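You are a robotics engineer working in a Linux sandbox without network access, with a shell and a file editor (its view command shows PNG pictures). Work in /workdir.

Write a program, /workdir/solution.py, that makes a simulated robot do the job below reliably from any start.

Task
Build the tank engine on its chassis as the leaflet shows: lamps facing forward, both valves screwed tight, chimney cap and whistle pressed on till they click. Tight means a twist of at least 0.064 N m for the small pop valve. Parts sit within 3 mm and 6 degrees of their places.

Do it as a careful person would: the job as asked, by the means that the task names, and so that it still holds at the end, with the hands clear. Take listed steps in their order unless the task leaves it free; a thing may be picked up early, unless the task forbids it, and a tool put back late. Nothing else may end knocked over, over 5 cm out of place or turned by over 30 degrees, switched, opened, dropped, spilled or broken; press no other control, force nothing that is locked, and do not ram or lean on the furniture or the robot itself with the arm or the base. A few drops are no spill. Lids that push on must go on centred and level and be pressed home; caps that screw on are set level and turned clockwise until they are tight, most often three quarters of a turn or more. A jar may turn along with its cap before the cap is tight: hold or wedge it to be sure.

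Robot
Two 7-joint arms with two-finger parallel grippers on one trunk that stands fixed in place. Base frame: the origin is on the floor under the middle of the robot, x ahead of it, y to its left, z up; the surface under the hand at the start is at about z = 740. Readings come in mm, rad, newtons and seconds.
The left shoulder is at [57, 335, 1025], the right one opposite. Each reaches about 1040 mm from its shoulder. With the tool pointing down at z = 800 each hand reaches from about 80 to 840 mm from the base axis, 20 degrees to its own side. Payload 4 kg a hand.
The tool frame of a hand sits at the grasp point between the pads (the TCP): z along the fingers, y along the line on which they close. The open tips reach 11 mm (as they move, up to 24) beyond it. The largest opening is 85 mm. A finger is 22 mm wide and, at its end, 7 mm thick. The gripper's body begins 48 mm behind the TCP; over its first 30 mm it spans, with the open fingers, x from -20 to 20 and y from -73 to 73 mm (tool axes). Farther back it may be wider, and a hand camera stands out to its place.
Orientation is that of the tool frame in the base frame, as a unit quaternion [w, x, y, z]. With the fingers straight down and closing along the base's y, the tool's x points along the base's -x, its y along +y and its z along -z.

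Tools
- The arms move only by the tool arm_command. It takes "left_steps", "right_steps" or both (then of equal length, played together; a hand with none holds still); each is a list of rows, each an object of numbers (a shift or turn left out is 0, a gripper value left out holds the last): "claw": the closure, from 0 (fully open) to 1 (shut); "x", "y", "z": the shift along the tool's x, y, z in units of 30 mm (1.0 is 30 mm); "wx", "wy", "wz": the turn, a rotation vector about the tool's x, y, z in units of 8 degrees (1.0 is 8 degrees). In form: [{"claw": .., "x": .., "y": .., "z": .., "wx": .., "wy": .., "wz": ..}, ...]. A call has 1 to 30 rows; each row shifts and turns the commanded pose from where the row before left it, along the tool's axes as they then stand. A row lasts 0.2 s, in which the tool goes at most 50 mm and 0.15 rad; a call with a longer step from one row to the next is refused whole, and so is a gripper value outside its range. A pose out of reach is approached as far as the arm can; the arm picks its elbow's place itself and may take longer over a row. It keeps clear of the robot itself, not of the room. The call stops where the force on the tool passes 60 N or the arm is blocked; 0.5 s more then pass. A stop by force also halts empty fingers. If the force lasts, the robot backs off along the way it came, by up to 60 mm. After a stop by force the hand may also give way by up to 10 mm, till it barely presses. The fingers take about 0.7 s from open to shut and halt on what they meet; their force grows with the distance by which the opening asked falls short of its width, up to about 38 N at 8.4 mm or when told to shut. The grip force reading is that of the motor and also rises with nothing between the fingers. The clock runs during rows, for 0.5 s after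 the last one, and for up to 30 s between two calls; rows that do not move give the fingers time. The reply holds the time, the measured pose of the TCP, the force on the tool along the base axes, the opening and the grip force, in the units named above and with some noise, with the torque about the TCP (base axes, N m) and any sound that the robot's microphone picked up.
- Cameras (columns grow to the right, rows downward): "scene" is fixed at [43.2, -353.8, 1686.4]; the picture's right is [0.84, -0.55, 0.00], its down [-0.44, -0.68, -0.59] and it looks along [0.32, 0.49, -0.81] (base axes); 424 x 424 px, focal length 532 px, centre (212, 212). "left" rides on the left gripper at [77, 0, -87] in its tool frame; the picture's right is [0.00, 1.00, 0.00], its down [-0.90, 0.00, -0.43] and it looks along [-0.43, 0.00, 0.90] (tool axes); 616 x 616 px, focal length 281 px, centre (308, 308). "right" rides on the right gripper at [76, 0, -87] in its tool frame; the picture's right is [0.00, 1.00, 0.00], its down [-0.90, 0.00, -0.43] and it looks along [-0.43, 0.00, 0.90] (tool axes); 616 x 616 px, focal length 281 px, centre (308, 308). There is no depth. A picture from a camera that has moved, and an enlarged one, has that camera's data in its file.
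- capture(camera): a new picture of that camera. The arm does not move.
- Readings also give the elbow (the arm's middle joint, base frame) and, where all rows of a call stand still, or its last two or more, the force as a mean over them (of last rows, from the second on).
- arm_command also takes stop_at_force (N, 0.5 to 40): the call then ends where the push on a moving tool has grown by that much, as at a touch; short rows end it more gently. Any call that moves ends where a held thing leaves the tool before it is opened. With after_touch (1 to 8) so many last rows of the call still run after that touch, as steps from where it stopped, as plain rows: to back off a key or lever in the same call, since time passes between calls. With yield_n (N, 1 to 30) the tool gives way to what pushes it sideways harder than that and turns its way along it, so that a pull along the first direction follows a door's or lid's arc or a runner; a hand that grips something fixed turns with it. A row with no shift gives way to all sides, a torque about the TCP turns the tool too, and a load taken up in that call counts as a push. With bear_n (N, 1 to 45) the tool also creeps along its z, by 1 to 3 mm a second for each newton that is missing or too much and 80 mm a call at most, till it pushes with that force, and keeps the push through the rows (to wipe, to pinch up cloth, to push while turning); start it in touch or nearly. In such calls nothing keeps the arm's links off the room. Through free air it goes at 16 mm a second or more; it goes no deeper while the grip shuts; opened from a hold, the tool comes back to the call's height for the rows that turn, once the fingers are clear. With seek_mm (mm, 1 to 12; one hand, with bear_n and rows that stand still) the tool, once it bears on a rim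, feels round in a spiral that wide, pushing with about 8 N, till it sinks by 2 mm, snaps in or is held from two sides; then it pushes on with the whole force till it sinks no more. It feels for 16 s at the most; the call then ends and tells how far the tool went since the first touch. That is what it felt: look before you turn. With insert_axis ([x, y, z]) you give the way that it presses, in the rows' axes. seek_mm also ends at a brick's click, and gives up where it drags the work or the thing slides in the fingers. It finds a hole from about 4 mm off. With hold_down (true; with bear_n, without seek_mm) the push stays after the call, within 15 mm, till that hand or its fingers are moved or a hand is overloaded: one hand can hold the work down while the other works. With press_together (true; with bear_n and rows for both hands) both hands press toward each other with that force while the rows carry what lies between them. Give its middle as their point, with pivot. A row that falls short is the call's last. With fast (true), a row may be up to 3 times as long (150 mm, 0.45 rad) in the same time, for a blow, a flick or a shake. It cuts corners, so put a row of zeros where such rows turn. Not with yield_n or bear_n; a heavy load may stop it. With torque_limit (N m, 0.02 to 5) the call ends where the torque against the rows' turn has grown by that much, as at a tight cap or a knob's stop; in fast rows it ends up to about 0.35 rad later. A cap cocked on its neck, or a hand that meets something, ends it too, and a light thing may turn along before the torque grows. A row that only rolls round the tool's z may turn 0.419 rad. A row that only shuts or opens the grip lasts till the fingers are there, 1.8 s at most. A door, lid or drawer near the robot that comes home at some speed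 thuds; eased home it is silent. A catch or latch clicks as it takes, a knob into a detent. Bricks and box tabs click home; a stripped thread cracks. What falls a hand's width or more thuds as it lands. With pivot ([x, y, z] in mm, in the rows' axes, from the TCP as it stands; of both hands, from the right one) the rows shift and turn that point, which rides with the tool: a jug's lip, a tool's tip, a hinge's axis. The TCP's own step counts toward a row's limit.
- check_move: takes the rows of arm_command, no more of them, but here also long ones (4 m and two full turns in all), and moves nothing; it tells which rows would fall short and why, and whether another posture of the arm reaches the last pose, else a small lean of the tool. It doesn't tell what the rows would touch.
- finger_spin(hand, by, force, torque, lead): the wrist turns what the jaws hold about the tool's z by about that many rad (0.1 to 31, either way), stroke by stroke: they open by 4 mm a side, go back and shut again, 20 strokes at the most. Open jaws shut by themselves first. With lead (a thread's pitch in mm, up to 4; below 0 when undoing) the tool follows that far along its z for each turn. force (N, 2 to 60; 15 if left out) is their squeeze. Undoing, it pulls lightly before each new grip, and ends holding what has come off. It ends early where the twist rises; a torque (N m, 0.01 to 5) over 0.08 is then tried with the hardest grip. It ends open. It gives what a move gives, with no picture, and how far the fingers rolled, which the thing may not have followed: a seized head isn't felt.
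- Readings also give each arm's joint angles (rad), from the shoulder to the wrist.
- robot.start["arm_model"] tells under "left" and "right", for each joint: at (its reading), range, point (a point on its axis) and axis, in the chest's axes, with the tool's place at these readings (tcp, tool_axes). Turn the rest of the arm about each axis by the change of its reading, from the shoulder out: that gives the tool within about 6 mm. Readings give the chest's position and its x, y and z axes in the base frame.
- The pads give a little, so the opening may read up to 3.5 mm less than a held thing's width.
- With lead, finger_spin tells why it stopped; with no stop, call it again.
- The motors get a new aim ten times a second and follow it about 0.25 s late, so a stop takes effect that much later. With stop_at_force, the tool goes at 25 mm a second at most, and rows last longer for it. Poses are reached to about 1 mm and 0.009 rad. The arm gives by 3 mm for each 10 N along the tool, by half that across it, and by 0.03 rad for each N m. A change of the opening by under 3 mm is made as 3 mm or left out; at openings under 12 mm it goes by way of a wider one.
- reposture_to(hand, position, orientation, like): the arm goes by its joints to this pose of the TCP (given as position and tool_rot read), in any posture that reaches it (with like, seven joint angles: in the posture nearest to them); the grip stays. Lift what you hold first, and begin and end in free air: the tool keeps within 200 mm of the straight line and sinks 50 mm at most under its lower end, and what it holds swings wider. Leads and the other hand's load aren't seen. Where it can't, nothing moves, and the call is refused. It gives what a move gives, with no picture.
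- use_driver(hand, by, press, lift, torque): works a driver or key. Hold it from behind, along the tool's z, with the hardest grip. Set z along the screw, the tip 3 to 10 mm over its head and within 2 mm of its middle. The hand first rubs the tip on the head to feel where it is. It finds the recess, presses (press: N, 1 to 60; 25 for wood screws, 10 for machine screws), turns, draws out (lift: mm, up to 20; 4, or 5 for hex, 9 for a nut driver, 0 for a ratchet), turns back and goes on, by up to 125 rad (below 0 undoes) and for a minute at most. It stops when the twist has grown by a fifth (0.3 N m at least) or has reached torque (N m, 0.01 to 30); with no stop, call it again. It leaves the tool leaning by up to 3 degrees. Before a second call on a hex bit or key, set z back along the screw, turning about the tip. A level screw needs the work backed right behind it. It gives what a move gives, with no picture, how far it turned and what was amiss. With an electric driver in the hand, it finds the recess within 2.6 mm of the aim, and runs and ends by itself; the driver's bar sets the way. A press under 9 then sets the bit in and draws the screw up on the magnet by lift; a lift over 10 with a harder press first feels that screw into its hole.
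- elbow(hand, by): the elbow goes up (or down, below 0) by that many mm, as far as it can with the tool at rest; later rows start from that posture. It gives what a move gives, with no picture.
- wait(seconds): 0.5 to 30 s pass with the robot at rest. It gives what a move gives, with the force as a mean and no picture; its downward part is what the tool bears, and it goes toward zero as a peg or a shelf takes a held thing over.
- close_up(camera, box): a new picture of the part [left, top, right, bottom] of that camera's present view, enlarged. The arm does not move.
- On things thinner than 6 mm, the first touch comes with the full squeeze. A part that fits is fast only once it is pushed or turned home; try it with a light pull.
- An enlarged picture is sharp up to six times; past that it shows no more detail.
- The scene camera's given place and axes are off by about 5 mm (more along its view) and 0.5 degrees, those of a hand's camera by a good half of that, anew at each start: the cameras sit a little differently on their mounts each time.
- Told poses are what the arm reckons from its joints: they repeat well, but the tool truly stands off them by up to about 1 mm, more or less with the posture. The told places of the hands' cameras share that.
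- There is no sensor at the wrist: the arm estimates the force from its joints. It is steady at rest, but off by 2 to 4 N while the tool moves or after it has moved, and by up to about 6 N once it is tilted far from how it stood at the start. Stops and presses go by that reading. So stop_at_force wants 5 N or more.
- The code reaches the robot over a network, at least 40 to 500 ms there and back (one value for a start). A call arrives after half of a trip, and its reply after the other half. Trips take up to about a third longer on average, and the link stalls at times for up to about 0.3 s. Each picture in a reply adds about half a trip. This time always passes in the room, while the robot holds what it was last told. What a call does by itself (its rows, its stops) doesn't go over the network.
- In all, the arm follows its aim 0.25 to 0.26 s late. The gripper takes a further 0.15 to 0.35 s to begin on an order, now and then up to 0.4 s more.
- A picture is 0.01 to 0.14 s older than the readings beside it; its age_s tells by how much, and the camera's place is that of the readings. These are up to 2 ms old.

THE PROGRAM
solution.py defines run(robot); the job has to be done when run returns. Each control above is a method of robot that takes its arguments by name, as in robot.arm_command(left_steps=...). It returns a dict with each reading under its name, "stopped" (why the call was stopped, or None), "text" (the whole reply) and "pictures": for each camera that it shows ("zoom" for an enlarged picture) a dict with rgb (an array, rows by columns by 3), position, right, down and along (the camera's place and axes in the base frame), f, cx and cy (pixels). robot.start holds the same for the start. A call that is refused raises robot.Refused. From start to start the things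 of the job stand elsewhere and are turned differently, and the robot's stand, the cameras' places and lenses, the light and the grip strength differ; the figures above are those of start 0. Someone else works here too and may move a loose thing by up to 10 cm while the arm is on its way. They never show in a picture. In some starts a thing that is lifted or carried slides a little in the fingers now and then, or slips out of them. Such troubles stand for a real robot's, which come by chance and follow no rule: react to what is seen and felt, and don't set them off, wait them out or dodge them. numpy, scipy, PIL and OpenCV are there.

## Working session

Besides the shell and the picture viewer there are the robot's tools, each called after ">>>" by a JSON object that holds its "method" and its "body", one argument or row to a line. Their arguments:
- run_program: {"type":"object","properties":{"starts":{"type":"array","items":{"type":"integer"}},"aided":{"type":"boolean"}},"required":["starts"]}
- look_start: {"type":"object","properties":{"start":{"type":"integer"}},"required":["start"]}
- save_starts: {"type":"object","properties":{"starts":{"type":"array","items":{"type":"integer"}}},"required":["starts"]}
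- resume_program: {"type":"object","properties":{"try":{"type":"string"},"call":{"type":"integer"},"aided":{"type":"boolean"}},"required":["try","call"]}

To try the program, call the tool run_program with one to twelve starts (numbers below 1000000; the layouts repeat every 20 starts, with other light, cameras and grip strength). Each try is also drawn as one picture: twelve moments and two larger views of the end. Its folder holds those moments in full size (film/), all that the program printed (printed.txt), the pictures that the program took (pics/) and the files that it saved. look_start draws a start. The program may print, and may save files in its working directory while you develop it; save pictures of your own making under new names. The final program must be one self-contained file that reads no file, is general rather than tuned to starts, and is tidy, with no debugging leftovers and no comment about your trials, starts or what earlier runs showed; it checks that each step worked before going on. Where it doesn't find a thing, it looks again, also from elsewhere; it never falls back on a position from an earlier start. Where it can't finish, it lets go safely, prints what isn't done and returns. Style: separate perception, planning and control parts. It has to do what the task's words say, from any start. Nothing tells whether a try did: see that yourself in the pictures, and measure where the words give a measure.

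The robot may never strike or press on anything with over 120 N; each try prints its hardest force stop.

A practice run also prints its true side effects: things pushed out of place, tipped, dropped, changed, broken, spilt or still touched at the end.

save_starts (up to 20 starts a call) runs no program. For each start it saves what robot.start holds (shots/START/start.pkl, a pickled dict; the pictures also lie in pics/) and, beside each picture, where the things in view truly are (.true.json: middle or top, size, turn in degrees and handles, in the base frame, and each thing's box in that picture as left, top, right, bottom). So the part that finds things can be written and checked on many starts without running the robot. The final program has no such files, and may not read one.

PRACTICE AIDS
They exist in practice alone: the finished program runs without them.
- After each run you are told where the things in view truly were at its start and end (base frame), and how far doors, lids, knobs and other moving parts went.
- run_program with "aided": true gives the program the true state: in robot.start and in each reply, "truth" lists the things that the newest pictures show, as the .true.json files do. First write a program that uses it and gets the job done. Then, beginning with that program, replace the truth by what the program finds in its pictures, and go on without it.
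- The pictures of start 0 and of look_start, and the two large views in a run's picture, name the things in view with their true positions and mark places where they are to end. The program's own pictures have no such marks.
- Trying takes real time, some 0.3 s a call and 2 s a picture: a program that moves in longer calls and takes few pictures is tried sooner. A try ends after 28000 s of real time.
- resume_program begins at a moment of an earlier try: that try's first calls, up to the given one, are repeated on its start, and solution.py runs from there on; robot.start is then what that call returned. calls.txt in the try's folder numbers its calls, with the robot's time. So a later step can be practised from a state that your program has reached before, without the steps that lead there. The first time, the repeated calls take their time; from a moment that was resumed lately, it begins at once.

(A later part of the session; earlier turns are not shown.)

```bash
cd /workdir && cat src/f_job.py
```

```text
# ======================================================================================
# The job
# ======================================================================================

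SNUG = 0.09         # the twist in N m at which spinning a valve down ends
CLICK_FORCE = 40.0
STAGE_TRIES = 24


def corners_of(thing):
    return apply(thing.pose, thing.kind.mesh.corners)


class Scout:
    """Takes the cameras round and keeps the scene up to date."""

    def __init__(self, rig):
        self.rig, self.scene = rig, rig.scene
        self.rounds = 0
        self.followed = Counter()       # how many leads to each kind have been looked at closely
        self.unsure = []        # spots that need a new look

    def view(self, spot, half, distance=300.0, slant=0.0, headings=range(0, 360, 30)):
        """A view of what is within `half` of the spot, from the easiest heading, as a list of one, or of none if no arm gets there."""
        tools = np.array([viewpoint(spot, heading, slant, distance) for heading in headings])
        tools[:, 2, 3] += self.scene.heights(margin=2).lift_for(hand_points(FULL_GAP), tools, 20)
        arm = self.rig.take_up(tools, FULL_GAP)
        return [arm.look(half and spot + rectangle(half, half, 0, half), 0)] if arm else []

    def circle(self, spot, half, distance):
        """Views of a spot from three sides, other ones each time."""
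        self.rounds += 1
        return [view for k in range(3) for view in
                self.view(spot, half, distance, -22, 43 * self.rounds + 120 * k + np.array([0, -20, 20, -40, 40]))]

    def close_views(self, thing):
        return self.circle(thing.middle, thing.kind.mesh.radius + 35, 185 + 1.3 * thing.kind.mesh.radius)

    def sweep(self, zone, slant):
        """Views that cover a zone (x0, y0, x1, y1) and overlap by half."""
        xs, ys = (np.linspace(low + 100, high - 100, math.ceil((high - low - 200) / step) + 1)
                  for low, high, step in zip(zone[:2], zone[2:], (195, 135)))
        return [view for k, y in enumerate(ys) for x in xs[::(-1) ** k]
                for view in self.view(np.array([x, y, BOARD_TOP]), 140, slant=slant)]

    def find_bench(self):
        """Finds the board, the chassis on it and the leaflet behind, and calibrates the cameras."""
        scene, views, leaflet = self.scene, [], None
        for spots in ([(450, 450), (450, 200), (450, -50)], [(350, -300), (560, 50), (560, 350), (350, 600)]):
            for spot in spots:
                views += self.view(np.array([*spot, TABLE_TOP]), None, 430, headings=(60, 90, 120, 240, 270, 300))
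            scene.board = find_sheet(BOARD, views, (), (480, 120), (200, 330))
            if scene.board:
                centre = scene.board.pose[:2, 3]
                find_things(scene, views, [] if scene.things else [CHASSIS], np.concatenate([centre - (100, 220), centre + (100, 220)]), bar=0.65)
                leaflet = find_sheet(CARD, views, scene.bodies(), centre + (240, 0), (77, 220))
                if leaflet and scene.things:
                    break
        if not scene.things:
            raise Setback('the chassis was not found')
        scene.chassis = scene.things[0]
        scene.things += [leaflet] if leaflet else []
        for k, arm in enumerate(sorted(self.rig.arms.values(), key=lambda arm: arm.parked)):
            self.calibrate(arm, k == 0)
            for view in views:
                if view.tints is arm.camera.tints:
                    view.set_mount(arm.mount)
        scene.board.pose = fit_sheet(BOARD, scene.board.pose, views, scene.bodies()).pose

    def calibrate(self, arm, first):
        """Finds how the camera sits on the hand from four views of the chassis. The second arm adopts the first one's frame."""
        chassis, views, front = self.scene.chassis, [], (110, 0, FOOTPLATE)
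        spot = apply(chassis.pose, front)
        tools = np.array([tool_pose(spot + Z * 75, yaw) for yaw in range(0, 360, 10)])
        rolls = arm_shape(arm.side, tools)[2]
        self.rig.claim(arm)
        for k, roll in enumerate(np.copysign(1, arm.roll) * np.array([135, 45, -45, -135])):
            with contextlib.suppress(OutOfReach):
                self.rig.travel(arm, raised(tools[np.argmin(abs(rolls - roll))], 70 * (k % 2)), FULL_GAP)
                views.append(arm.look(spot + rectangle(70, 70, 0, 70), 0))
        if len(views) > 1:
            level = shift(*chassis.pose[:2, 3], BOARD_TOP) @ turn(Z, yaw_of(chassis.pose))
            known = looseness(level, (6, 6, 0.4), (0.15, 0.15, 2))
            seen = fit(CHASSIS.mesh, level, views, known, (), (9, 7, 5, 3, 2, 1.2), mount=np.eye(4)).pose
            if first:
                chassis.pose = seen
            arm.offset, arm.mount = apply(chassis.pose, front) - apply(seen, front), views[0].mount
            arm.aim = shift(*arm.offset) @ arm.aim

    def search(self, views, zone, tumbled):
        """Looks in the views for what is missing, and follows the leads with close views."""
        scene, followed = self.scene, []
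        self.doubt(views)
        for lead in find_things(scene, views, scene.missing(), zone, tumbled):
            kind, spot = lead.thing.kind, lead.thing.middle
            before = [np.linalg.norm(other.middle - spot) for other in followed if other.kind is kind]
            if kind in scene.missing() and len(before) < 3 and min(before, default=np.inf) > 25:
                followed.append(lead.thing)
                bar = max(0.72 - 0.03 * self.followed[kind], 0.62)
                find_things(scene, self.close_views(lead.thing), [kind], square(spot, 20 + kind.mesh.radius), tumbled, bar)
                self.followed[kind] += 1

    def survey(self, needed):
        """Sweeps the board, then again from other sides and further out, until none of the needed kinds is missing."""
        scene = self.scene
        for margin, slant in [(28, 0), (28, -20), (120, 12)]:
            half = BOARD.mesh.high[:2] + margin
            zone = np.concatenate([scene.board.pose[:2, 3] - half, scene.board.pose[:2, 3] + half])
            self.search(self.sweep(zone, slant), zone, slant != 0 or any(thing.lost for thing in scene.things))
            if not set(needed) & set(scene.missing()):
                break

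    def doubt(self, views):
        """Marks as lost the things that the views should show but do not, and the parts that have left their seats.

        A part that sits right vouches for the one under it, which it may hide.
        """
        scene = self.scene
        evidence = [Evidence(view, scene.known()) for view in views]
        for thing in sorted(scene.known(scene.board), key=lambda thing: -thing.pose[2, 3]):
            inside = [item for item in evidence if item.view.within(item.view.project(thing.middle)[0], 15)]
            if thing.seat:
                if not scene.seated_on(thing):
                    self.audit(thing, inside)
            elif inside and thing.kind is not CARD and not thing.lost:
                known = looseness(thing.pose, 1.2, 1.5, pivot=thing.middle)
                found = fit(thing.kind.mesh, thing.pose, [item.view for item in inside], known, scene.bodies(thing), (2.5, 1.5))
                if found.shown > 60 and presence(thing.kind, found, inside) < (0.8 if 35 < thing.kind.mesh.radius < 150 else 0.58):
                    scene.lose(thing)

    def recheck(self, spot):
        """Looks round a spot and finds anew whatever is no longer where it was."""
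        self.search(self.circle(np.array([*spot[:2], BOARD_TOP + 20]), 160, 330), square(spot, 150), True)

    def confirm(self, thing, views, again=False):
        """Measures a loose thing closely, or makes sure again that it has not moved. It is lost if the views should show it and do not."""
        scene, kind = self.scene, thing.kind
        if sum(len(expected_edges(view, *thing.body, scene.bodies(thing)).points) for view in views) < 60:
            return
        evidence = [Evidence(view, scene.known(thing)) for view in views]
        sighting = sighted(kind, thing.pose, evidence, scene, rough=False)
        if not again or sighting.merit < 0.85:
            sighting = max(sighting, sighted(kind, thing.pose, evidence, scene), key=lambda rival: rival.merit + 0.05 * (rival is sighting))
            sighting = best_reading(sighting, evidence, scene, thing.fallen, 0.06)
        if sighting.merit < 0.6 or sighting.merit < 1 and any(rival.merit > sighting.merit + 0.25 for rival in nearby(thing, evidence, scene)):
            scene.lose(thing)
            raise Setback(f'the {kind.name} is not where it was', thing.middle)
        T = sighting.thing.pose
        known = lying_loose(kind, T, 1.5, levelled(kind, T, scene) is not None)
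        thing.pose = fit(kind.mesh, T, views, known, scene.bodies(thing), (1.5, 1)).pose

    def gauge(self, arm, view):
        """Measures how the held thing sits in the fingers.

        One picture tells little about distance. So the thing keeps its expected height, unless it is seen to have slid or swung.
        """
        load, tool = arm.load, arm.tool
        kind, held, others, pads = load.thing.kind, tool @ load.expected, self.scene.bodies(load.thing), apply(tool, [0, 0, 15])

        def fitted(T, shifts, swings, reaches):
            known = looseness(T, shifts, 1e3, pivot=pads) + looseness(T, (1e3, 0.4, 1e3), (0.7, swings, 0.7), tool[:3, :3], pads)
            return fit(kind.mesh, T, [view], with_symmetry(kind, T, known), others, reaches)

        best = still = fitted(held, (0.4, 0.4, 0.15), 2.5, (3, 2, 1))
        shifted = np.linalg.norm(apply(still.pose @ inverse(held), pads) - pads) > 1.6
        if shifted or still.support < 0.55:
            for drop, angle in itertools.product((0, 6), (0, -14, 14)):
                found = fitted(shift(*pads - Z * drop) @ turn(tool[:3, 1], angle) @ shift(*-pads) @ held, (1, 1, 3), 5, (6, 3, 2, 1))
                margin = 0.04 if best is not still else -0.03 if shifted else 0.1
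                best = found if found.support > best.support + margin and found.shown > 0.6 * still.shown else best
        load.thing.pose, load.pose = best.pose, inverse(tool) @ best.pose
        load.expected = load.expected if best is still else load.pose

    def seen_place(self, seat, views):
        """Where the views show a seat to be, and whether its part is gone. The scene follows an engine that has slid."""
        scene, base = self.scene, self.scene.holder(seat.on)
        known = looseness(base.pose, (2, 2, 0.2), (0.1, 0.1, 0.4), pivot=scene.place_of(seat)[:3, 3])
        found = fit(base.kind.mesh, base.pose, views, with_symmetry(base.kind, base.pose, known), scene.bodies(base), (3, 2, 1))
        slid = (apply(found.pose, seat.at) - apply(base.pose, seat.at)) * [1, 1, 0]
        if found.shown > 100 and found.support > 0.45 and np.linalg.norm(slid) > 1.5:
            scene.shift(scene.chassis, shift(*slid - unit(slid)) @ scene.chassis.pose)
        return found.pose @ shift(*seat.at), found.shown > 80 and found.support < 0.22

    def line_up(self, arm, seat):
        """Measures the held part and its place in one picture; gives the tool pose at which the two meet."""
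        thing, place = arm.load.thing, self.scene.place_of(seat)
        thing.pose = arm.tool @ arm.load.pose
        view = arm.look(np.concatenate([corners_of(thing), apply(place, thing.kind.mesh.corners * [1, 1, 0])]), 20)
        self.gauge(arm, view)
        place, gone = self.seen_place(seat, [view])
        if gone:
            raise Setback(f'the {seat.on} is not as it should be', place[:3, 3])
        return nearest_match(thing.kind, thing.pose, place) @ inverse(arm.load.pose)

    def measure(self, thing, views, place):
        """Fits a part that stands on or over its place on the engine."""
        kind, fits = thing.kind, []
        for angle in (0, 30) if kind is VALVE else (0,):
            T = nearest_match(kind, thing.pose, place) @ turn(Z, angle)
            known = looseness(T, (1, 1, 3), (2, 2, 20 if kind is VALVE else 3), pivot=apply(T, kind.mesh.middle))
            fits.append(fit(kind.mesh, T, views, with_symmetry(kind, T, known), self.scene.bodies(thing), (4, 2.5, 1.5)))
        return max(fits, key=lambda found: found.support)

    def astray(self, thing, evidence):
        """Whether the pictures show enough of a part's seat to tell that it is not on it."""
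        views, seat = [item.view for item in evidence], thing.seat
        place = self.seen_place(seat, views)[0]
        found = self.measure(thing, views, raised(place, 0 if thing.fast else 2))
        place = raised(place, 0 if thing.fast else np.clip(found.pose[2, 3] - place[2, 3], 0, seat.drop or 2))
        return found.shown > 60 and (presence(thing.kind, found, evidence) < 0.6 or not is_at(thing.kind, found.pose, place, 4, 5.5))

    def audit(self, thing, evidence):
        """Makes sure that a part sits on its seat. Where the pictures speak against it, close views decide."""
        scene = self.scene
        if evidence and self.astray(thing, evidence):
            if self.astray(thing, [Evidence(view, scene.known()) for view in self.close_views(thing)]):
                print(f'The {thing.seat.name} is not on its seat.')
                scene.lose(thing)
                self.unsure.append(thing.middle)

    def verify(self, arm, thing):
        self.audit(thing, [Evidence(arm.look(corners_of(thing), 25), self.scene.known())])

    def inspect(self):
        """Looks the engine over from all sides."""
        for x in (110, -100):
            self.doubt(self.circle(apply(self.scene.chassis.pose, (x, 0, FOOTPLATE + 40)), 125, 300))


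class Builder:
    """Works through the leaflet."""

    def __init__(self, robot):
        self.scene = Scene()
        self.rig = Rig(robot, self.scene)
        self.scout = Scout(self.rig)
        self.surveyed = self.inspected = False

    def take(self, arm, move):
        """Looks at a loose part from just above, lowers the fingers round it, looks again and grips it."""
        rig, thing, planned = self.rig, move.thing, move.thing.pose
        grip, gap, name = inverse(planned) @ move.take.tool, opening(move.width, move.take.play), thing.kind.name
        rig.travel(arm, rig.above(arm, move.take.tool, 45, gap), gap)
        self.scout.confirm(thing, [arm.look(corners_of(thing), 20)])
        if not is_at(thing.kind, thing.pose, planned, 4, 7):
            raise Setback(f'the {name} lies otherwise than it seemed')
        planned = nearest_match(thing.kind, planned, thing.pose)
        if arm.sink(planned @ grip) and arm.tool[2, 3] > (planned @ grip)[2, 3] + 1.5:
            raise Setback(f'the fingers met something on their way to the {name}', thing.middle)
        self.scout.confirm(thing, [arm.look(corners_of(thing), 20)], again=True)
        if not is_at(thing.kind, thing.pose, planned, 3, 5):
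            raise Setback(f'the {name} has moved', thing.middle)
        offset = difference(inverse(arm.tool) @ nearest_match(thing.kind, planned, thing.pose) @ grip, np.eye(4))
        arm.set_gap(move.width - SQUEEZE)
        if not -5.5 < arm.gap - move.width < 2.5:
            arm.set_gap(gap)
            raise Setback(f'the fingers did not close on the {name}', thing.middle)
        held = nudged(np.eye(4), offset * [1, 0, 1, 0, 1, 0]) @ inverse(grip)
        arm.load = Load(thing, held, held, move.width, thing.pose)

    def release(self, arm, play):
        load, arm.load = arm.load, None
        arm.set_gap(opening(load.width, play))
        self.rig.withdraw(arm)

    def set_down(self, arm, target, play):
        """Lowers the held part at a free place until it touches, and lets go."""
        thing = arm.load.thing
        self.rig.carry(arm, self.rig.above(arm, target @ inverse(arm.load.pose), 15))
        thing.pose = arm.tool @ arm.load.pose
        self.scout.gauge(arm, arm.look(corners_of(thing)))
        goal = nearest_match(thing.kind, thing.pose, target) @ inverse(arm.load.pose)
        arm.sink(raised(goal, 4), 9, 7)
        thing.pose = arm.tool @ arm.load.pose
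        self.release(arm, play)
        if levelled(thing.kind, thing.pose, self.scene, 10) is None:
            self.scene.lose(thing)
            self.scout.unsure.append(thing.middle)

    def insert(self, arm, seat, goal):
        """Lowers the held part into its seat and tells whether it has gone in.

        Where it meets the rim, it tries a little nearer and farther as the camera sees it, which is where the eye errs most.
        """
        allowed = seat.depth - 1.7 if seat.joint == 'screw' else min(max(3.5, seat.drop + 1.2), seat.depth - 2)
        slack = 5 + (seat.depth + 2 if seat.joint == 'screw' else allowed)
        away, gap = unit(goal[:3, :3] @ (20 * Z - CAMERA_SPOT) * [1, 1, 0]), arm.gap
        if seat.berth:
            arm.sink(shift(*seat.berth * self.scene.chassis.pose[:3, 0]) @ raised(goal, seat.depth + 9))
        for step in (0, -1.2, 1.2):
            arm.sink(shift(*step * away + Z * (seat.depth + 3)) @ goal, seat.depth + 8, slack)
            short = arm.tool[2, 3] - goal[2, 3]
            print('  PUT', seat.name, (arm.tool[:3, 3] - goal[:3, 3]).round(1))
            if short < allowed:
                return True
            if short > seat.depth + 4 or abs(arm.gap - gap) > 1:
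                break
            away *= np.copysign(1, short - seat.depth + 0.5) if step == 0 else 1
            arm.move([raised(arm.aim, seat.depth + 13 - short)])
        return False

    def put(self, arm, seat, move):
        """Lines the held part up with its seat, lowers it until it is felt to be in, and lets go."""
        rig, thing, goal = self.rig, arm.load.thing, move.leave.tool
        for _ in range(3):
            for _ in range(3):
                rig.carry(arm, rig.above(arm, goal, seat.depth + HOVER))
                planned, goal = goal, self.scout.line_up(arm, seat)
                if clearance(move.target.others, raised(goal, seat.drop), move.width, opening(move.width, move.leave.play)) < -1.5:
                    raise Setback(f'the {thing.kind.name} has shifted in the fingers')
                if close(goal, planned, 5, 4):
                    break
            if self.insert(arm, seat, goal):
                self.scene.put(thing, seat)
                self.release(arm, move.leave.play)
                return self.scout.verify(arm, thing)
        thing.fallen = True
        raise Setback(f'the {seat.name} does not go into its place', goal[:3, 3])

    def over(self, thing, height, gap):
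        """Brings a hand over a part on the engine, its fingers across the engine and their tips so high over the seat."""
        place = self.scene.place_of(thing.seat)
        spot, yaw = place[:3, 3] + Z * (height + finger_tip(gap)), yaw_of(self.scene.chassis.pose)
        arm = self.rig.take_up([tool_pose(spot, yaw + angle) for angle in (0, 180)], gap)
        if not arm:
            raise Setback(f'no arm gets to the {thing.seat.name}')
        return arm

    def sight(self, arm, thing):
        """The pose of a part on the engine that is under the hand."""
        found = self.scout.measure(thing, [arm.look(corners_of(thing), 15)], thing.pose)
        if found.support < 0.35:
            self.scene.lose(thing)
            raise Setback(f'the {thing.kind.name} is not on its seat', thing.middle)
        return found.pose

    def tighten(self, thing):
        """Spins a valve down onto its seat, then turns it with the hardest grip until it stays behind the hand."""
        arm, floor = self.over(thing, 55, opening(VALVE_FLATS, 5)), self.scene.place_of(thing.seat)[2, 3]
        thing.pose = self.sight(arm, thing)
        height = floor + 13.5 + finger_tip(VALVE_FLATS)
        if arm.sink(tool_pose([*thing.pose[:2, 3], height], yaw_of(arm.aim @ DOWN))):
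            raise Setback('the fingers met something on their way to the valve', thing.middle)
        for _ in range(5):
            seated = arm.spin(31, SNUG, 1.0)
            grip = tool_pose([*thing.pose[:2, 3], height], yaw_of(arm.aim @ DOWN))
            arm.move([grip @ turn(Z, angle) for angle in np.linspace(0, np.clip(arm.roll, -120, 0) - arm.roll, 4)])
            thing.pose = self.sight(arm, thing)
            print('  SPIN', seated, round(thing.pose[2, 3] - floor, 1))
            if seated and thing.pose[2, 3] < floor + 2.2:
                break
        else:
            self.scene.lose(thing)
            raise Setback('the valve does not go down', thing.middle)
        yaw = yaw_of(arm.aim @ DOWN)
        arm.move([tool_pose([*thing.pose[:2, 3], height], yaw + (yaw_of(thing.pose) - yaw) % 60 - 30)])
        arm.set_gap(VALVE_FLATS - SQUEEZE)
        lags = []
        while len(lags) < 16 and not thing.fast:
            thing.pose = self.sight(arm, thing)
            lags.append(yaw_of(thing.pose) - yaw_of(arm.tool @ DOWN))
            thing.fast = (lags[-1] - lags[0] + 30) % 60 - 30 > 2.5
            if not thing.fast:
                arm.send([arm.aim @ turn(Z, 3.5)])
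        print('  LAGS', ((np.array(lags) - lags[0] + 30) % 60 - 30).round(1), arm.gap)
        arm.set_gap(opening(VALVE_FLATS, 5))
        self.rig.withdraw(arm)

    def press(self, thing):
        """Presses a part home with the shut fingertips."""
        crown, link = CROWNS[thing.kind], self.rig.link
        arm = self.over(thing, crown + 48, 45)
        thing.pose = self.sight(arm, thing)
        arm.set_gap(0)
        home, clicks = self.scene.place_of(thing.seat)[2, 3] + crown + finger_tip(0), link.clicks
        arm.sink(pose(arm.aim[:3, :3], [*thing.pose[:2, 3], home + 8]), 13, 10)
        short = arm.bear(CLICK_FORCE) - home
        thing.presses += abs(short) < 2.8
        thing.fast = abs(short) < 2.8 and (link.clicks > clicks or thing.presses > 1)
        print('  PRESS', thing.fast, link.clicks - clicks, round(short, 1))
        arm.set_gap(45)
        self.scout.verify(arm, thing)

    def advance(self, seat):
        """Takes one step toward having a part fast on this seat."""
        scene, rig, self.inspected = self.scene, self.rig, False
        if scene.holder(seat.name):
            return (self.tighten if seat.joint == 'screw' else self.press)(scene.holder(seat.name))
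        if scene.chassis.lost or not scene.loose(seat.kind):
            return self.scout.survey([CHASSIS, seat.kind])
        move = next_move(scene, seat)
        if not move:
            raise Setback(f'no grip is free for the {seat.name}', scene.loose(seat.kind)[0].middle)
        arm = rig.arms[move.side]
        rig.claim(arm)
        rig.rehearse(arm, move.take.tool, move.leave.tool)
        stopover = move.leave.tool @ inverse(move.take.tool) @ move.thing.pose
        self.take(arm, move)
        if np.allclose(move.target.pose, raised(scene.place_of(seat), seat.drop)):
            return self.put(arm, seat, move)
        move.thing.stopovers += 1
        self.set_down(arm, stopover, move.leave.play)

    def put_back(self):
        for arm in self.rig.arms.values():
            if arm.load:
                self.set_down(arm, arm.load.source, PLAY)

    def undone(self):
        return [seat for seat in LEAFLET if not (self.scene.holder(seat.name) and self.scene.holder(seat.name).fast)]

    def step(self):
        """Does what is due next."""
        scout = self.scout
        self.put_back()
        if not self.scene.chassis:
            scout.find_bench()
        elif not self.surveyed:
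            self.surveyed = True
            scout.survey(LOOSE_KINDS)
        elif scout.unsure:
            scout.recheck(scout.unsure.pop())
        elif self.undone():
            self.advance(self.undone()[0])
        else:
            scout.inspect()
            self.inspected = True

    def build(self):
        """Goes on until the engine is built and looked over, or until one stage has used up its tries."""
        tries = Counter()
        while self.undone() or not self.inspected:
            stage = self.undone()[0].name if self.undone() else 'last look'
            tries[stage] += 1
            if tries[stage] > (STAGE_TRIES if self.scene.chassis else 3):
                break
            try:
                self.step()
            except Setback as setback:
                print(f'{stage}: {setback}')
                self.scout.unsure += [] if setback.spot is None else [setback.spot]

    def leave(self):
        """Lets go of anything still held and takes the hands away."""
        with contextlib.suppress(Setback):
            self.put_back()
        for arm in self.rig.arms.values():
            with contextlib.suppress(Setback):
                self.rig.park(arm)


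def run(robot):
    builder = Builder(robot)
    try:
        builder.build()
    finally:
        builder.leave()
    undone = ', '.join(seat.name for seat in builder.undone())
    print(f'Not done: {undone}.' if undone else 'The engine is built.')
```

```bash
cd /workdir && cat src/d_planning.py | head -330
```

```text
# ======================================================================================
# Planning
# ======================================================================================

SHOULDERS = {'left': np.array([57.0, 335.0, 1025.0]), 'right': np.array([57.0, -335.0, 1025.0])}
UPPER_ARM, FOREARM, WRIST_TO_TCP = 421.0, 314.0, 309.4
PARKED = {'left': (-0.84, 0.3, 0, 1.39, 0, 1.45), 'right': (-0.69, 0.11, 0, 1.64, 0, 1.39)}      # the first six joints, in rad
CAMERA_SPOT = np.array([77.0, 0.0, -87.0])
PLAY = 4.0          # room at each side of a part between the fingers when they are set to take or leave it
STOPOVER_COST, RIGHTING_COST, EASY, AWKWARD = 25.0, 90.0, 150.0, 260.0      # costs of moves
STRAY = 100.0       # how far someone else may move a loose thing
HOVER = 30.0        # a held part is measured this far above the first touch with its place


def arm_shape(side, tools):
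    """For an array of tool poses: the reach to the wrist, the bend of the wrist and the roll of the last joint."""
    outward = 1 if side == 'left' else -1
    line = tools[..., :3, 3] - WRIST_TO_TCP * tools[..., :3, 2] - SHOULDERS[side]
    reach, way = np.linalg.norm(line, axis=-1), unit(line)
    along = np.minimum((reach ** 2 + UPPER_ARM ** 2 - FOREARM ** 2) / (2 * reach), UPPER_ARM - 1)
    swivel = np.radians(np.clip(14 - 0.5 * outward * np.degrees(np.arctan2(way[..., 1], way[..., 0])), 0, 45))[..., None]
    across = unit(np.cross(Z, way))
    lift = np.cos(swivel) * np.cross(way, across) + np.sin(swivel) * outward * across
    forearm = unit(line - along[..., None] * way - np.sqrt(UPPER_ARM ** 2 - along ** 2)[..., None] * lift)
    x, y, z = np.moveaxis(np.einsum('...i,...ij->...j', forearm, tools[..., :3, :3]), -1, 0)
    return reach, np.degrees(np.arccos(np.clip(z, -1, 1))), np.degrees(np.arctan2(-y, x))


def strain(side, tools):
    """A cost for how awkward tool poses are for an arm; infinite where it surely cannot take them."""
    reach, bend, roll = arm_shape(side, tools)
    lean = np.degrees(np.arccos(np.clip(-tools[..., 2, 2], -1, 1)))
    spread = np.linalg.norm((tools[..., :3, 3] - WRIST_TO_TCP * tools[..., :3, 2] - SHOULDERS[side])[..., :2], axis=-1)
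    cost = 0.15 * lean + 0.25 * np.maximum(lean - 45, 0) + 0.02 * abs(roll) + 0.5 * np.maximum(abs(roll) - 140, 0) \
        + 0.4 * np.maximum(reach - 670, 0) + 0.2 * np.maximum(350 - reach, 0) + 0.12 * np.maximum(300 - spread, 0) \
        + 1.0 * np.maximum(bend - 100, 0) + 1.0 * np.maximum(35 - bend, 0)
    return np.where((reach > 722) | (reach < 270) | (spread < 120) | (bend > 115) | (bend < 15) | (lean > 92) | (abs(roll) > 168), np.inf, cost)


class Chain:
    """The joints of an arm."""

    def __init__(self, model, chest):
        self.zero, self.limits, self.chest = np.array(model['at']), np.array(model['range']).T, chest
        self.joints, self.tool = list(zip(np.array(model['axis']), np.array(model['point']))), pose(np.array(model['tool_axes']), model['tcp'])

    def tools(self, angles):
        """The tool's pose for each row of joint angles."""
        result = self.chest
        for (axis, point), change in zip(self.joints, (angles - self.zero).T):
            turns = np.tile(np.eye(4), (len(change), 1, 1))
            turns[:, :3, :3] = Rotation.from_rotvec(change[:, None] * unit(axis)).as_matrix()
            result = result @ shift(*point) @ turns @ shift(*-point)
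        return result @ self.tool


def way_by_joints(chain, start, end, heights, points, random):
    """Joint angles, short steps apart, that lead to the end with the hand high over everything and in front of the robot."""
    ways = []
    for spread in np.linspace(0, 1, 150):
        via = np.clip((start + end) / 2 + spread * random.normal(size=7) * [0.8, 0.6, 0.8, 0.6, 1, 1, 0], *chain.limits * 0.95)
        path = np.concatenate([np.linspace(start, via, 13)[1:], np.linspace(via, end, 13)[1:]])
        tools, length = chain.tools(path), abs(via - start).max() + abs(end - via).max()
        spots = tools[:, :3, 3]
        outside = np.maximum(np.maximum((230, -800, 0) - spots, spots - (680, 850, 1550)), 0).sum(1)
        ways.append((3 * heights.lift_for(points, tools, 70).sum() + outside.sum() + 60 * length, path, length))
    _, path, length = min(ways, key=lambda way: way[0])
    stride = 12 if length < 1 else 6 if length < 2.4 else 4 if length < 4 else 3
    return path[stride - 1::stride]


def tool_pose(position, yaw, lean=0.0):
    """The tool pointing down, turned by yaw, and leaning about its y so that the camera comes over the TCP."""
    return shift(*position) @ turn(Z, yaw) @ DOWN @ turn(Y, -lean)


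def viewpoint(spot, heading, slant, distance):
    """The tool pose at which the camera is so far from a spot and looks at it along the tool, slanting toward the heading."""
    return tool_pose(spot, heading, slant) @ shift(*(-CAMERA_SPOT - Z * distance))


def blend(start, end, fractions, long_way=False):
    """Poses between two: the tool's z swings straight, while it turns about the vertical the short or the long way."""
    tilts = [rotation_vector(swing(-Z, T[:3, 2])[:3, :3]) for T in (start, end)]
    yaws = [yaw_of(swing(T[:3, 2], -Z) @ T @ DOWN) for T in (start, end)]
    change = (yaws[1] - yaws[0] + 180) % 360 - 180
    change -= 360 * np.sign(change) * long_way
    t = np.asarray(fractions, float)[:, None]
    turns = Rotation.from_rotvec(tilts[0] * (1 - t) + tilts[1] * t) * Rotation.from_rotvec(np.radians(yaws[0] + change * t) * Z)
    return np.array([pose(R @ DOWN[:3, :3], p) for R, p in zip(turns.as_matrix(), start[:3, 3] * (1 - t) + end[:3, 3] * t)])


@lru_cache(maxsize=None)
def hand_planes(inner, outer):
    """The planes of one finger's pieces and of the hand's body, as an array of pieces by six sides by (normal, offset)."""
    pieces, planes = hand_pieces(inner, outer), []
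    for skin in pieces[:3] + pieces[6:]:
        mesh = Mesh(skin)
        planes.append(np.column_stack([mesh.normals, mesh.offsets])[[0, 4, 5, 6, 7, 8]])
    return np.array(planes, np.float32)


@lru_cache(maxsize=None)
def hand_mesh(inner, outer):
    return Mesh(*hand_pieces(inner, outer))


@lru_cache(maxsize=None)
def hand_corners(width):
    """The corners of the hand as it opens from a part of this width, each with a one appended."""
    corners = hand_mesh(width, opening(width)).corners
    corners = corners[ConvexHull(corners).vertices]
    return np.column_stack([corners, np.ones(len(corners))])


def clearance(points, tool, inner, outer):
    """The room between the hand and the nearest of the points, up to 6 mm; below zero if one lies inside."""
    local = (points - tool[:3, 3].astype(np.float32)) @ tool[:3, :3].astype(np.float32)
    local[:, 1] = abs(local[:, 1])
    local = local[(local[:, 2] < 31) & (local[:, 1] < 80) & ((abs(local[:, 0]) < 26) | (local[:, 2] < -44))]
    if not len(local):
        return 6.0
    planes = hand_planes(inner, outer)
    gaps = planes[..., :3].reshape(-1, 3) @ local.T - planes[..., 3].reshape(-1, 1)
    return min(6.0, float(gaps.reshape(len(planes), 6, -1).max(1).min()))


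def cloud(bodies, centre, overhangs=True):
    """Points on the bodies round a centre, closer together near it. What lies under an overhang counts as taken."""
    points = [np.zeros((0, 3))]
    for mesh, T in bodies:
        for spacing, low, high in [(2.0, 0, 55), (5.0, 55, 330)]:
            if np.linalg.norm(apply(T, mesh.middle) - centre) < mesh.radius + high and (mesh.radius < 230 or low):
                spots, faces = mesh.surface(spacing)
                spots = apply(T, spots[mesh.normals[faces] @ T[2, :3] > -0.9])
                distance = np.linalg.norm(spots - centre, axis=1)
                points.append(spots[(distance < high) & ((distance >= low) | (mesh.radius >= 230))])
    points = np.concatenate(points)
    if overhangs and len(points):
        cells = np.floor(points[:, :2] / 3).astype(int) @ [1, 4096]
        order = np.argsort(-points[:, 2])
        tops = points[order[np.unique(cells[order], return_index=True)[1]]]
        points = np.concatenate([points] + [tops - Z * drop for drop in (15, 30, 45, 62, 80)])
    return points[points[:, 2] > centre[2] - 70].astype(np.float32)


class Scene:
    """What stands where."""

    def __init__(self):
        self.board = self.chassis = None
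        self.things = []
        self.refused = []       # (side, tool pose) that turned out to be out of reach

    def bodies(self, *without):
        return [thing.body for thing in self.things if thing not in without]

    def known(self, *without):
        return [thing for thing in [self.board] + self.things if thing and not thing.lost and thing not in without]

    def loose(self, kind):
        return [thing for thing in self.known() if thing.kind is kind and thing.seat is None]

    def missing(self):
        kinds = [thing.kind for thing in self.known()]
        return [kind for kind in (CHASSIS,) + LOOSE_KINDS for _ in range(kind.count - kinds.count(kind))]

    def note(self, found):
        """Takes in a thing that has been found. It stands for the nearest lost one of its kind, if there is any."""
        lost = [thing for thing in self.things if thing.kind is found.kind and thing.lost]
        thing = min(lost, key=lambda thing: np.linalg.norm(thing.middle - found.middle), default=found)
        self.things += [] if lost else [found]
        self.shift(thing, found.pose)
        thing.lost = False
        for seat in LEAFLET:
            if seat.kind is thing.kind and self.holder(seat.on) and not self.holder(seat.name) \
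                    and any(is_at(seat.kind, thing.pose, shift(z=up) @ self.place_of(seat)) for up in (0, seat.drop)):
                self.put(thing, seat)

    def put(self, thing, seat):
        """Notes a part on its seat. One that is the same from both ends counts as facing forward, for what goes on it."""
        place = self.place_of(seat)
        thing.pose = place if thing.kind.folds else nearest_match(thing.kind, thing.pose, place)
        thing.seat, thing.fast = seat, seat.joint == 'loose'

    def seated_on(self, thing):
        return [other for other in self.things if other.seat and self.holder(other.seat.on) is thing]

    def lose(self, thing):
        """Notes that a thing is not where it was thought to be, and with it whatever was put on it."""
        for other in self.seated_on(thing) if thing is not self.chassis else ():
            self.lose(other)
        thing.lost, thing.fallen, thing.seat, thing.fast = True, thing.fallen or bool(thing.seat), None, False

    def shift(self, thing, T):
        """Gives a thing a new pose; what is seated on it goes along."""
        change, thing.pose = T @ inverse(thing.pose), T
        for other in self.seated_on(thing):
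            self.shift(other, change @ other.pose)

    def holder(self, name):
        """The thing that has been put on the seat of this name."""
        return self.chassis if name == 'chassis' else next((t for t in self.things if t.seat and t.seat.name == name), None)

    def place_of(self, seat):
        return self.holder(seat.on).pose @ shift(*seat.at)

    def inset(self, points):
        """How far points lie inside the board's outline."""
        if self.board is None:
            return np.full(points.shape[:-1], np.inf)
        local = (points[..., :2] - self.board.pose[:2, 3]) @ self.board.pose[:2, :2]
        return (BOARD.mesh.high[:2] - abs(local)).min(-1)

    def ground(self, points):
        return np.where(self.inset(points) > 0, BOARD_TOP, TABLE_TOP)

    def rim(self):
        """Points along the board's upper edge."""
        corners = apply(self.board.pose, rectangle(*BOARD.mesh.high))
        return np.concatenate([np.linspace(a, b, 400) for a, b in zip(corners, np.roll(corners, 1, 0))])

    def heights(self, *without, margin=0):
        return HeightMap(self, self.bodies(*without), margin)

    def wary_heights(self, *without):
        """The heights with room for each loose thing to have been moved."""
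        heights = self.heights(*without, margin=8)
        loose = [thing for kind in LOOSE_KINDS for thing in self.loose(kind) if thing not in without]
        for thing in loose:
            near = np.linalg.norm(heights.spots() - thing.middle[:2], axis=-1) < thing.kind.mesh.radius + STRAY
            heights.cells[near] = np.maximum(heights.cells[near], apply(thing.pose, thing.kind.mesh.corners)[:, 2].max())
        return heights


class HeightMap:
    """The height of whatever stands at or near each spot. Well off the board there are other people's things."""
    CELL, CORNER, SHAPE = 4.0, np.array([-200.0, -900.0]), (330, 480)

    def __init__(self, scene, bodies, margin):
        spots = self.spots()
        if scene.board is None:
            self.cells = np.full(self.SHAPE, TABLE_TOP + 200, np.float32)
        else:
            beyond = abs(spots[..., 1] - scene.board.pose[1, 3]) - BOARD.mesh.high[1]
            self.cells = (scene.ground(spots) + np.where(beyond > 75, 80, 0)).astype(np.float32)
        for mesh, T in bodies:
            points = apply(T, mesh.surface(4.0)[0])
            np.maximum.at(self.cells, self.index(points), points[:, 2])
        size = 2 * round(margin / self.CELL) + 3
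        self.cells = cv2.dilate(self.cells, cv2.getStructuringElement(cv2.MORPH_ELLIPSE, (size, size)))

    def spots(self):
        return self.CORNER + self.CELL * (np.moveaxis(np.indices(self.SHAPE), 0, -1) + 0.5)

    def index(self, points):
        cells = np.clip((points[..., :2] - self.CORNER) / self.CELL, 0, np.array(self.SHAPE) - 1).astype(int)
        return cells[..., 0], cells[..., 1]

    def at(self, points):
        return self.cells[self.index(points)]

    def lift_for(self, points, tools, room):
        """How far each tool pose must rise for the points, given in the tool frame, to pass with so much room."""
        placed = np.einsum('nij,mj->nmi', tools[:, :3, :3], points) + tools[:, None, :3, 3]
        return np.maximum((self.at(placed) + room - placed[..., 2]).max(1), 0)


def hand_points(gap):
    return hand_mesh(round(gap), round(gap)).surface(14.0)[0]


def levels_over(path, heights, points):
    """Heights for the poses of a way that clear everything in one arch without steep slopes."""
    level = path[:, 2, 3] + heights.lift_for(points, path, 16)
    top = level.argmax()
    level = np.concatenate([np.maximum.accumulate(level[:top]), np.maximum.accumulate(level[top:][::-1])[::-1]])
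    return (level[None] - 0.7 * np.linalg.norm(path[:, None, :2, 3] - path[None, :, :2, 3], axis=2)).max(1)


def route(side, start, end, roll, heights, points):
    """Ways for the tool from start to end, as lists of legs: straight up, across over everything, straight down.

    They bow out forward where the wrist would come too near the shoulder.
    The way on which the last joint, now at `roll`, keeps further from its stops comes first. The other counts if it may be possible.
    """
    ways = []
    for long_way in (False, True):
        path = blend(start, end, np.linspace(0, 1, 41), long_way)
        path[:, 2, 3] = levels_over(path, heights, points)
        wrists = path[:, :3, 3] - WRIST_TO_TCP * path[:, :3, 2] - SHOULDERS[side]
        cramped = np.sqrt(np.maximum(320 ** 2 - wrists[:, 2] ** 2, 150 ** 2)) - np.linalg.norm(wrists[:, :2], axis=1)
        if cramped[8:-8].max() > 0:
            path[:, 0, 3] += min(cramped[8:-8].max(), 200) * np.sin(np.linspace(0, np.pi, 41)) ** 0.7
            path[:, 2, 3] = levels_over(path, heights, points)
        rolls = np.unwrap(arm_shape(side, path)[2], period=360)
        rolls += 360 * round((roll - rolls[0]) / 360)
        ways.append((abs(rolls[-1]), [[path[0]], list(path[1:]), [end]]))
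    ways.sort(key=lambda way: way[0])
    return [legs for final_roll, legs in ways if final_roll < 200 or legs is ways[0][1]]


Grips = namedtuple('Grips', 'poses widths costs')


@lru_cache(maxsize=None)
def grips(kind):
    """The ways to hold a part, as tool poses in its frame, with a cost for how poorly each holds."""
    found, heft = [], max(0.3, kind.mesh.radius / 120)
    for pinch in kind.pinches:
        axis, half = np.eye(3)[pinch.axis], np.array(pinch.half, float) * (1 - np.eye(3)[pinch.axis])
        ticks = [np.linspace(-h, h, int(min(h * 1.4, 40)) * 2 + 1) for h in half]
        patch = np.stack(np.meshgrid(*ticks), -1).reshape(-1, 3) + pinch.middle
        size = min(2 * np.linalg.norm(half), 16)
        signs = (1, -1) if kind.folds == 1 or pinch.axis == 2 else (1,)
        leans = [0] if kind.folds == 0 and pinch.axis == 2 else range(0, 360, 15)
        for sign, lean in itertools.product(signs, leans):
            z = apply(turn(axis, lean), X if pinch.axis == 2 else -Z)
            axes = np.column_stack([np.cross(sign * axis, z), sign * axis, z])
            flat = (patch - pinch.middle) @ axes
            span = flat[:, 0].max() + 8
            for aside in np.linspace(-span, span, 2 * min(int(span / 2.5), 9) + 1):
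                column = np.flatnonzero(abs(flat[:, 0] - aside) <= 10.5)
                for bite in (3, 4.5, 6, 7, 8, 10, 12.5, 15, 18, 22, 27) if len(column) else ():
                    tip = flat[column, 2].min() + bite
                    held = column[flat[column, 2] <= tip]
                    inset = np.minimum(tip - flat[held, 2], 11 - abs(flat[held, 0] - aside)).max()
                    extent = np.linalg.norm(np.ptp(flat[held], axis=0))
```

```bash
cd /workdir && cat src/d_planning.py | tail -n +331
```

```text
                    lever = (patch[held].mean(0) - kind.mesh.middle) * [1, 1, 0.15]
                    cost = pinch.penalty + 0.9 * max(size - extent, 0) + 1.4 * max(7 - inset, 0) ** 2 + heft * np.linalg.norm(lever) \
                        + 0.1 * abs(bite - 15) + 0.2 * max(abs(aside) - span + 16, 0) * (abs(aside) > 1)
                    origin = pinch.middle + axes @ [aside, 0, tip - finger_tip(pinch.width)]
                    if inset >= 2.5:
                        found.append((pose(axes, origin), round(pinch.width, 1), cost))
    return Grips(*map(np.array, zip(*found)))


def spins(kind, step=15):
    """The turns about its z after which a part is as it was."""
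    return np.array([turn(Z, angle) for angle in range(0, 360, 360 // kind.folds if kind.folds else step)])


def nearest_match(kind, T, place):
    """The pose that is as good as the place for this kind of part and needs the least turn from T."""
    if kind.folds == 0:
        return pose(swing(T[:3, 2], place[:3, 2])[:3, :3] @ T[:3, :3], place[:3, 3])
    return max(place @ spins(kind), key=lambda match: np.trace(match[:3, :3].T @ T[:3, :3]))


def close(T, other, shift_limit, turn_limit):
    error = difference(T, other)
    return np.linalg.norm(error[:3]) < shift_limit and math.degrees(np.linalg.norm(error[3:])) < turn_limit


def is_at(kind, T, place, shift_limit=3.0, turn_limit=5.0):
    return close(T, nearest_match(kind, T, place), shift_limit, turn_limit)


def opening(width, play=PLAY):
    return min(round(width + 2 * play, 1), FULL_GAP)


Hold = namedtuple('Hold', 'cost tool play')


class Site:
    """A pose at which a thing is to be taken or left, with what is in the hand's way there."""

    def __init__(self, scene, thing, T, ignored=()):
        self.scene, self.thing, self.kind, self.ignored = scene, thing, thing.kind, ignored
        self.pose, self.poses = T, T @ spins(thing.kind)
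        self.centre = apply(T, self.kind.mesh.middle)
        self.floors = {}

    @cached_property
    def others(self):
        rim = self.scene.rim()
        return np.concatenate([cloud(self.scene.bodies(self.thing, *self.ignored), self.centre),
                               rim[np.linalg.norm(rim - self.centre, axis=1) < 200].astype(np.float32)])

    @cached_property
    def own(self):
        return [cloud([(self.kind.mesh, self.pose)], self.centre, overhangs) for overhangs in (False, True)]

    def floor_costs(self, side):
        """For each grip and each turn of the part, the share of the cost that is quick to reckon."""
        if side not in self.floors:
            options = grips(self.kind)
            upward = np.einsum('sj,gjk->gsk', self.poses[:, 2], options.poses)
            lowest = np.zeros(upward.shape[:2])
            for width in np.unique(options.widths):
                rows = options.widths == width
                lowest[rows] = (upward[rows] @ hand_corners(width).T).min(-1)
            ground = TABLE_TOP if self.scene.inset(self.centre) < 50 else BOARD_TOP
            rows, columns = np.nonzero((upward[..., 2] < 0.035) & (lowest > ground + 0.9))
            tools = self.poses[columns] @ options.poses[rows]
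            slant = np.degrees(np.arccos(tools[:, 2, :3] @ unit(CAMERA_SPOT - 20 * Z)))
            costs = strain(side, tools) + 0.7 * np.maximum(slant - 58, 0)
            for other_side, tool in self.scene.refused:
                if other_side == side and np.linalg.norm(tool[:3, 3] - self.centre) < self.kind.mesh.radius + 30:
                    costs[np.einsum('nij,ij->n', tools[:, :3, :3], tool[:3, :3]) > 2.8] = np.inf
            self.floors[side] = np.full(lowest.shape, np.inf)
            self.floors[side][rows, columns] = costs
        return self.floors[side]

    def blind(self, tool):
        """Whether something stands between the camera, raised for a look, and the part's foot."""
        eye, foot = apply(tool, CAMERA_SPOT) + Z * (HOVER + 8), self.centre - Z * 0.2 * self.kind.mesh.high[2]
        way, offsets = unit(eye - foot), self.others[::3] - foot
        along = offsets @ way
        beside = np.linalg.norm(offsets - along[:, None] * way, axis=1)
        return bool(((beside < 5) & (along > self.kind.mesh.radius * 0.7) & (along < np.linalg.norm(eye - foot))
                     & (np.linalg.norm(offsets[:, :2], axis=1) > 14)).any())

    def headroom(self, tool, width):
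        """The room between the hand and the board or the table."""
        corners = hand_corners(width) @ tool[:3].T
        return (corners[:, 2] - self.scene.ground(corners)).min()

    def best_hold(self, grip, width, floor, limit=np.inf):
        """The cheapest turn of the part for this grip, or None."""
        best = None
        for index in np.argsort(floor):
            if floor[index] >= limit:
                break
            tool = self.poses[index] @ grip
            headroom = self.headroom(tool, width)
            for play, extra in [(PLAY, 0), (2.5, 4)] if headroom > 0.9 else ():
                room = clearance(self.others, tool, width, opening(width, play))
                cost = floor[index] + extra + 3.5 * max(4.5 - room, 0) ** 1.5 + 3 * max(2.5 - headroom, 0)
                if room > 0.7 and cost < limit and clearance(self.own[1], tool, *[opening(width, play)] * 2) > 0.7:
                    cost += 12 * self.blind(tool)
                    if cost < limit:
                        best, limit = Hold(cost, tool, play), cost
                if room > 3 or room < -2:
                    break
        return best

    def fits(self, grip, width):
        """Whether the shut fingers meet the part with their pads alone."""
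        return clearance(self.own[0], self.pose @ grip, width + 1.5, width + 1.5) > -0.1


Move = namedtuple('Move', 'cost thing side width take leave target')


def lower_bounds(source, target, side):
    return grips(source.kind).costs + source.floor_costs(side).min(1) + target.floor_costs(side).min(1)


def best_move(source, target, limit, budget=1200):
    """The cheapest way for one of the arms to take a part at one site and leave it at another, or None."""
    options, best = grips(source.kind), None
    queue = [(bound, side, i) for side in SHOULDERS for i, bound in enumerate(lower_bounds(source, target, side)) if bound < limit]
    queue.sort()
    thinned = queue[:budget // 2] + queue[budget // 2::max(1, 2 * len(queue) // budget)]
    for bound, side, i in thinned:
        if bound >= limit - 1:
            break
        grip, width = options.poses[i], options.widths[i]
        here, there = source.floor_costs(side)[i], target.floor_costs(side)[i]
        take = source.best_hold(grip, width, here, limit - options.costs[i] - there.min())
        leave = take and source.fits(grip, width) and target.best_hold(grip, width, there, limit - options.costs[i] - take.cost)
        if leave:
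            limit = options.costs[i] + take.cost + leave.cost
            best = Move(limit, source.thing, side, width, take, leave, target)
    return best


def free_spots(scene, thing, count=3):
    """Roomy spots on the board, well apart, that are not far from the thing or from the engine."""
    heights = scene.heights(thing)
    spots = heights.spots()
    room = cv2.distanceTransform((heights.cells < BOARD_TOP + 1).astype(np.uint8), cv2.DIST_L2, 5) * heights.CELL
    radius = np.linalg.norm(thing.kind.mesh.high[:2] - thing.kind.mesh.middle[:2])
    worth = np.minimum(room - radius, 60) - 0.03 * (np.linalg.norm(spots - thing.middle[:2], axis=-1)
                                                    + np.linalg.norm(spots - scene.chassis.middle[:2], axis=-1))
    worth[(room < radius + 8) | (scene.inset(spots) < radius + 25)] = -np.inf
    result = []
    while len(result) < count and np.isfinite(worth.max()):
        result.append(spots[np.unravel_index(worth.argmax(), worth.shape)])
        worth[np.linalg.norm(spots - result[-1], axis=-1) < 90] = -np.inf
    return result


def sites_at(scene, thing, spot, R):
    """Sites at which a thing, turned like this and then about the vertical, touches the board at a spot."""
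    kind = thing.kind
    T = pose(R, -R @ kind.mesh.middle)
    T[2, 3] -= footing(kind, T)
    span = 360 if R[2, 2] < 0.999 else 360 // kind.folds if kind.folds else 1
    return [Site(scene, thing, shift(*spot, BOARD_TOP) @ turn(Z, yaw) @ T) for yaw in range(0, span, 45)]


def stopovers(scene, thing):
    """Sites at which a thing could be set down on its way: upright, or lying as it does or on another side."""
    upright = thing.kind.standing and thing.pose[2, 2] > 0.8
    turns = [np.eye(3)] if upright else [R for R in rests(thing.kind) if R[2, 2] > -0.5]
    return [site for spot in free_spots(scene, thing) for R in turns for site in sites_at(scene, thing, spot, R)]


def move_toward(scene, seat, limit):
    """The cheapest move of a part to a seat or to a stopover on its way there, or None."""
    best = None
    pairs = [(Site(scene, thing, thing.pose), Site(scene, thing, shift(z=seat.drop) @ scene.place_of(seat)))
             for thing in scene.loose(seat.kind)]
    for source, target in pairs:
        move = best_move(source, target, limit)
        if move:
            best, limit = move, move.cost
    for source, target in pairs if limit > STOPOVER_COST + 20 else ():
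        bounds = [(sum(min(lower_bounds(a, b, side).min() for side in SHOULDERS) for a, b in [(source, site), (site, target)]), site)
                  for site in stopovers(scene, source.thing)]
        for bound, site in sorted(bounds, key=lambda pair: pair[0])[:8]:
            toll = STOPOVER_COST * (1 + source.thing.stopovers)
            second = bound + toll < limit and best_move(site, target, limit - toll, 400)
            first = second and best_move(source, site, limit - toll - second.cost, 800)
            if first:
                best, limit = first, first.cost + second.cost + toll
    return best


def turns_left(kind, up):
    """How often a part that lies with this one of its own directions upward has to be turned over before it stands."""
    one_grip = kind.folds == 0 or any(pinch.axis < 2 and abs(up[pinch.axis]) < 0.7 for pinch in kind.pinches)
    return 0 if up[2] > 0.7 else 1 if up[2] > -0.7 and one_grip else 2


def teetering(kind, R):
    """Turns from which a part, once let go, drops back to this rest: the rest tilted over each of its edges."""
    size = kind.mesh.high - kind.mesh.low
    axes = [Y, -Y] if kind.folds == 0 else [X, -X, Y, -Y]
    return [turn(axis, 0.6 * math.degrees(math.atan2(abs(np.cross(axis, Z) @ R) @ size, abs(R[2]) @ size)))[:3, :3] @ R for axis in axes]


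def righting_move(scene, thing):
    """A move that gets a thing out into the open and, as far as it can, nearer to standing upright; or None."""
    kind, source, best, limit = thing.kind, Site(scene, thing, thing.pose), None, 2 * AWKWARD
    ups = thing.pose[2, :3] @ spins(kind)[:, :3, :3]
    now = max(rests(kind), key=lambda R: (ups @ R[2]).max())
    turns = [(now, RIGHTING_COST * turns_left(kind, now[2]))]
    for R in rests(kind):
        if turns_left(kind, R[2]) < turns_left(kind, now[2]):
            toll = RIGHTING_COST * turns_left(kind, R[2])
            turns += [(R, toll)] + [(tilted, toll + 15) for tilted in teetering(kind, R) if (ups @ tilted[2]).max() > (ups @ R[2]).max() + 0.05]
    sites = [(toll + min(lower_bounds(source, site, side).min() for side in SHOULDERS), toll, site)
             for spot in free_spots(scene, thing, 2) for R, toll in turns for site in sites_at(scene, thing, spot, R)]
    tried = Counter()
    for bound, toll, site in sorted(sites, key=lambda entry: entry[0]):
        tried[toll] += 1
        move = bound < limit and tried[toll] < 9 and best_move(source, site, min(limit - toll, AWKWARD), 600)
        if move:
            best, limit = move, move.cost + toll
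    return best


def any_move(scene, things):
    return next(filter(None, (righting_move(scene, thing) for thing in sorted(things, key=lambda thing: thing.stopovers))), None)


def gap_between(first, second):
    skins = [apply(thing.pose, thing.kind.mesh.surface(6.0)[0]) for thing in (first, second)]
    return cKDTree(skins[0]).query(skins[1])[0].min()


def clearing_move(scene, things):
    """A move that takes a close neighbour of one of these things out of the way, or None."""
    neighbours = [other for kind in LOOSE_KINDS if kind.pinches for other in scene.loose(kind) if other.stopovers < 2]
    pairs = [(gap_between(thing, other), other) for thing in things for other in neighbours if other is not thing]
    for gap, other in sorted(pairs, key=lambda pair: pair[0])[:3]:
        source = Site(scene, other, other.pose)
        moves = [best_move(source, site, EASY, 300) for site in itertools.islice(stopovers(scene, other), 6 if gap < 45 else 0)]
        if any(moves):
            return min(filter(None, moves), key=lambda move: move.cost)
    return None


def next_move(scene, seat):
    """What to do next toward filling a seat, or None."""
    things = scene.loose(seat.kind)
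    tumbled = [thing for thing in things if thing.pose[2, 2] < 0.8 and seat.kind.standing]
    return move_toward(scene, seat, EASY) or any_move(scene, tumbled) or move_toward(scene, seat, AWKWARD) \
        or any_move(scene, [thing for thing in things if thing not in tumbled]) or clearing_move(scene, things)
```

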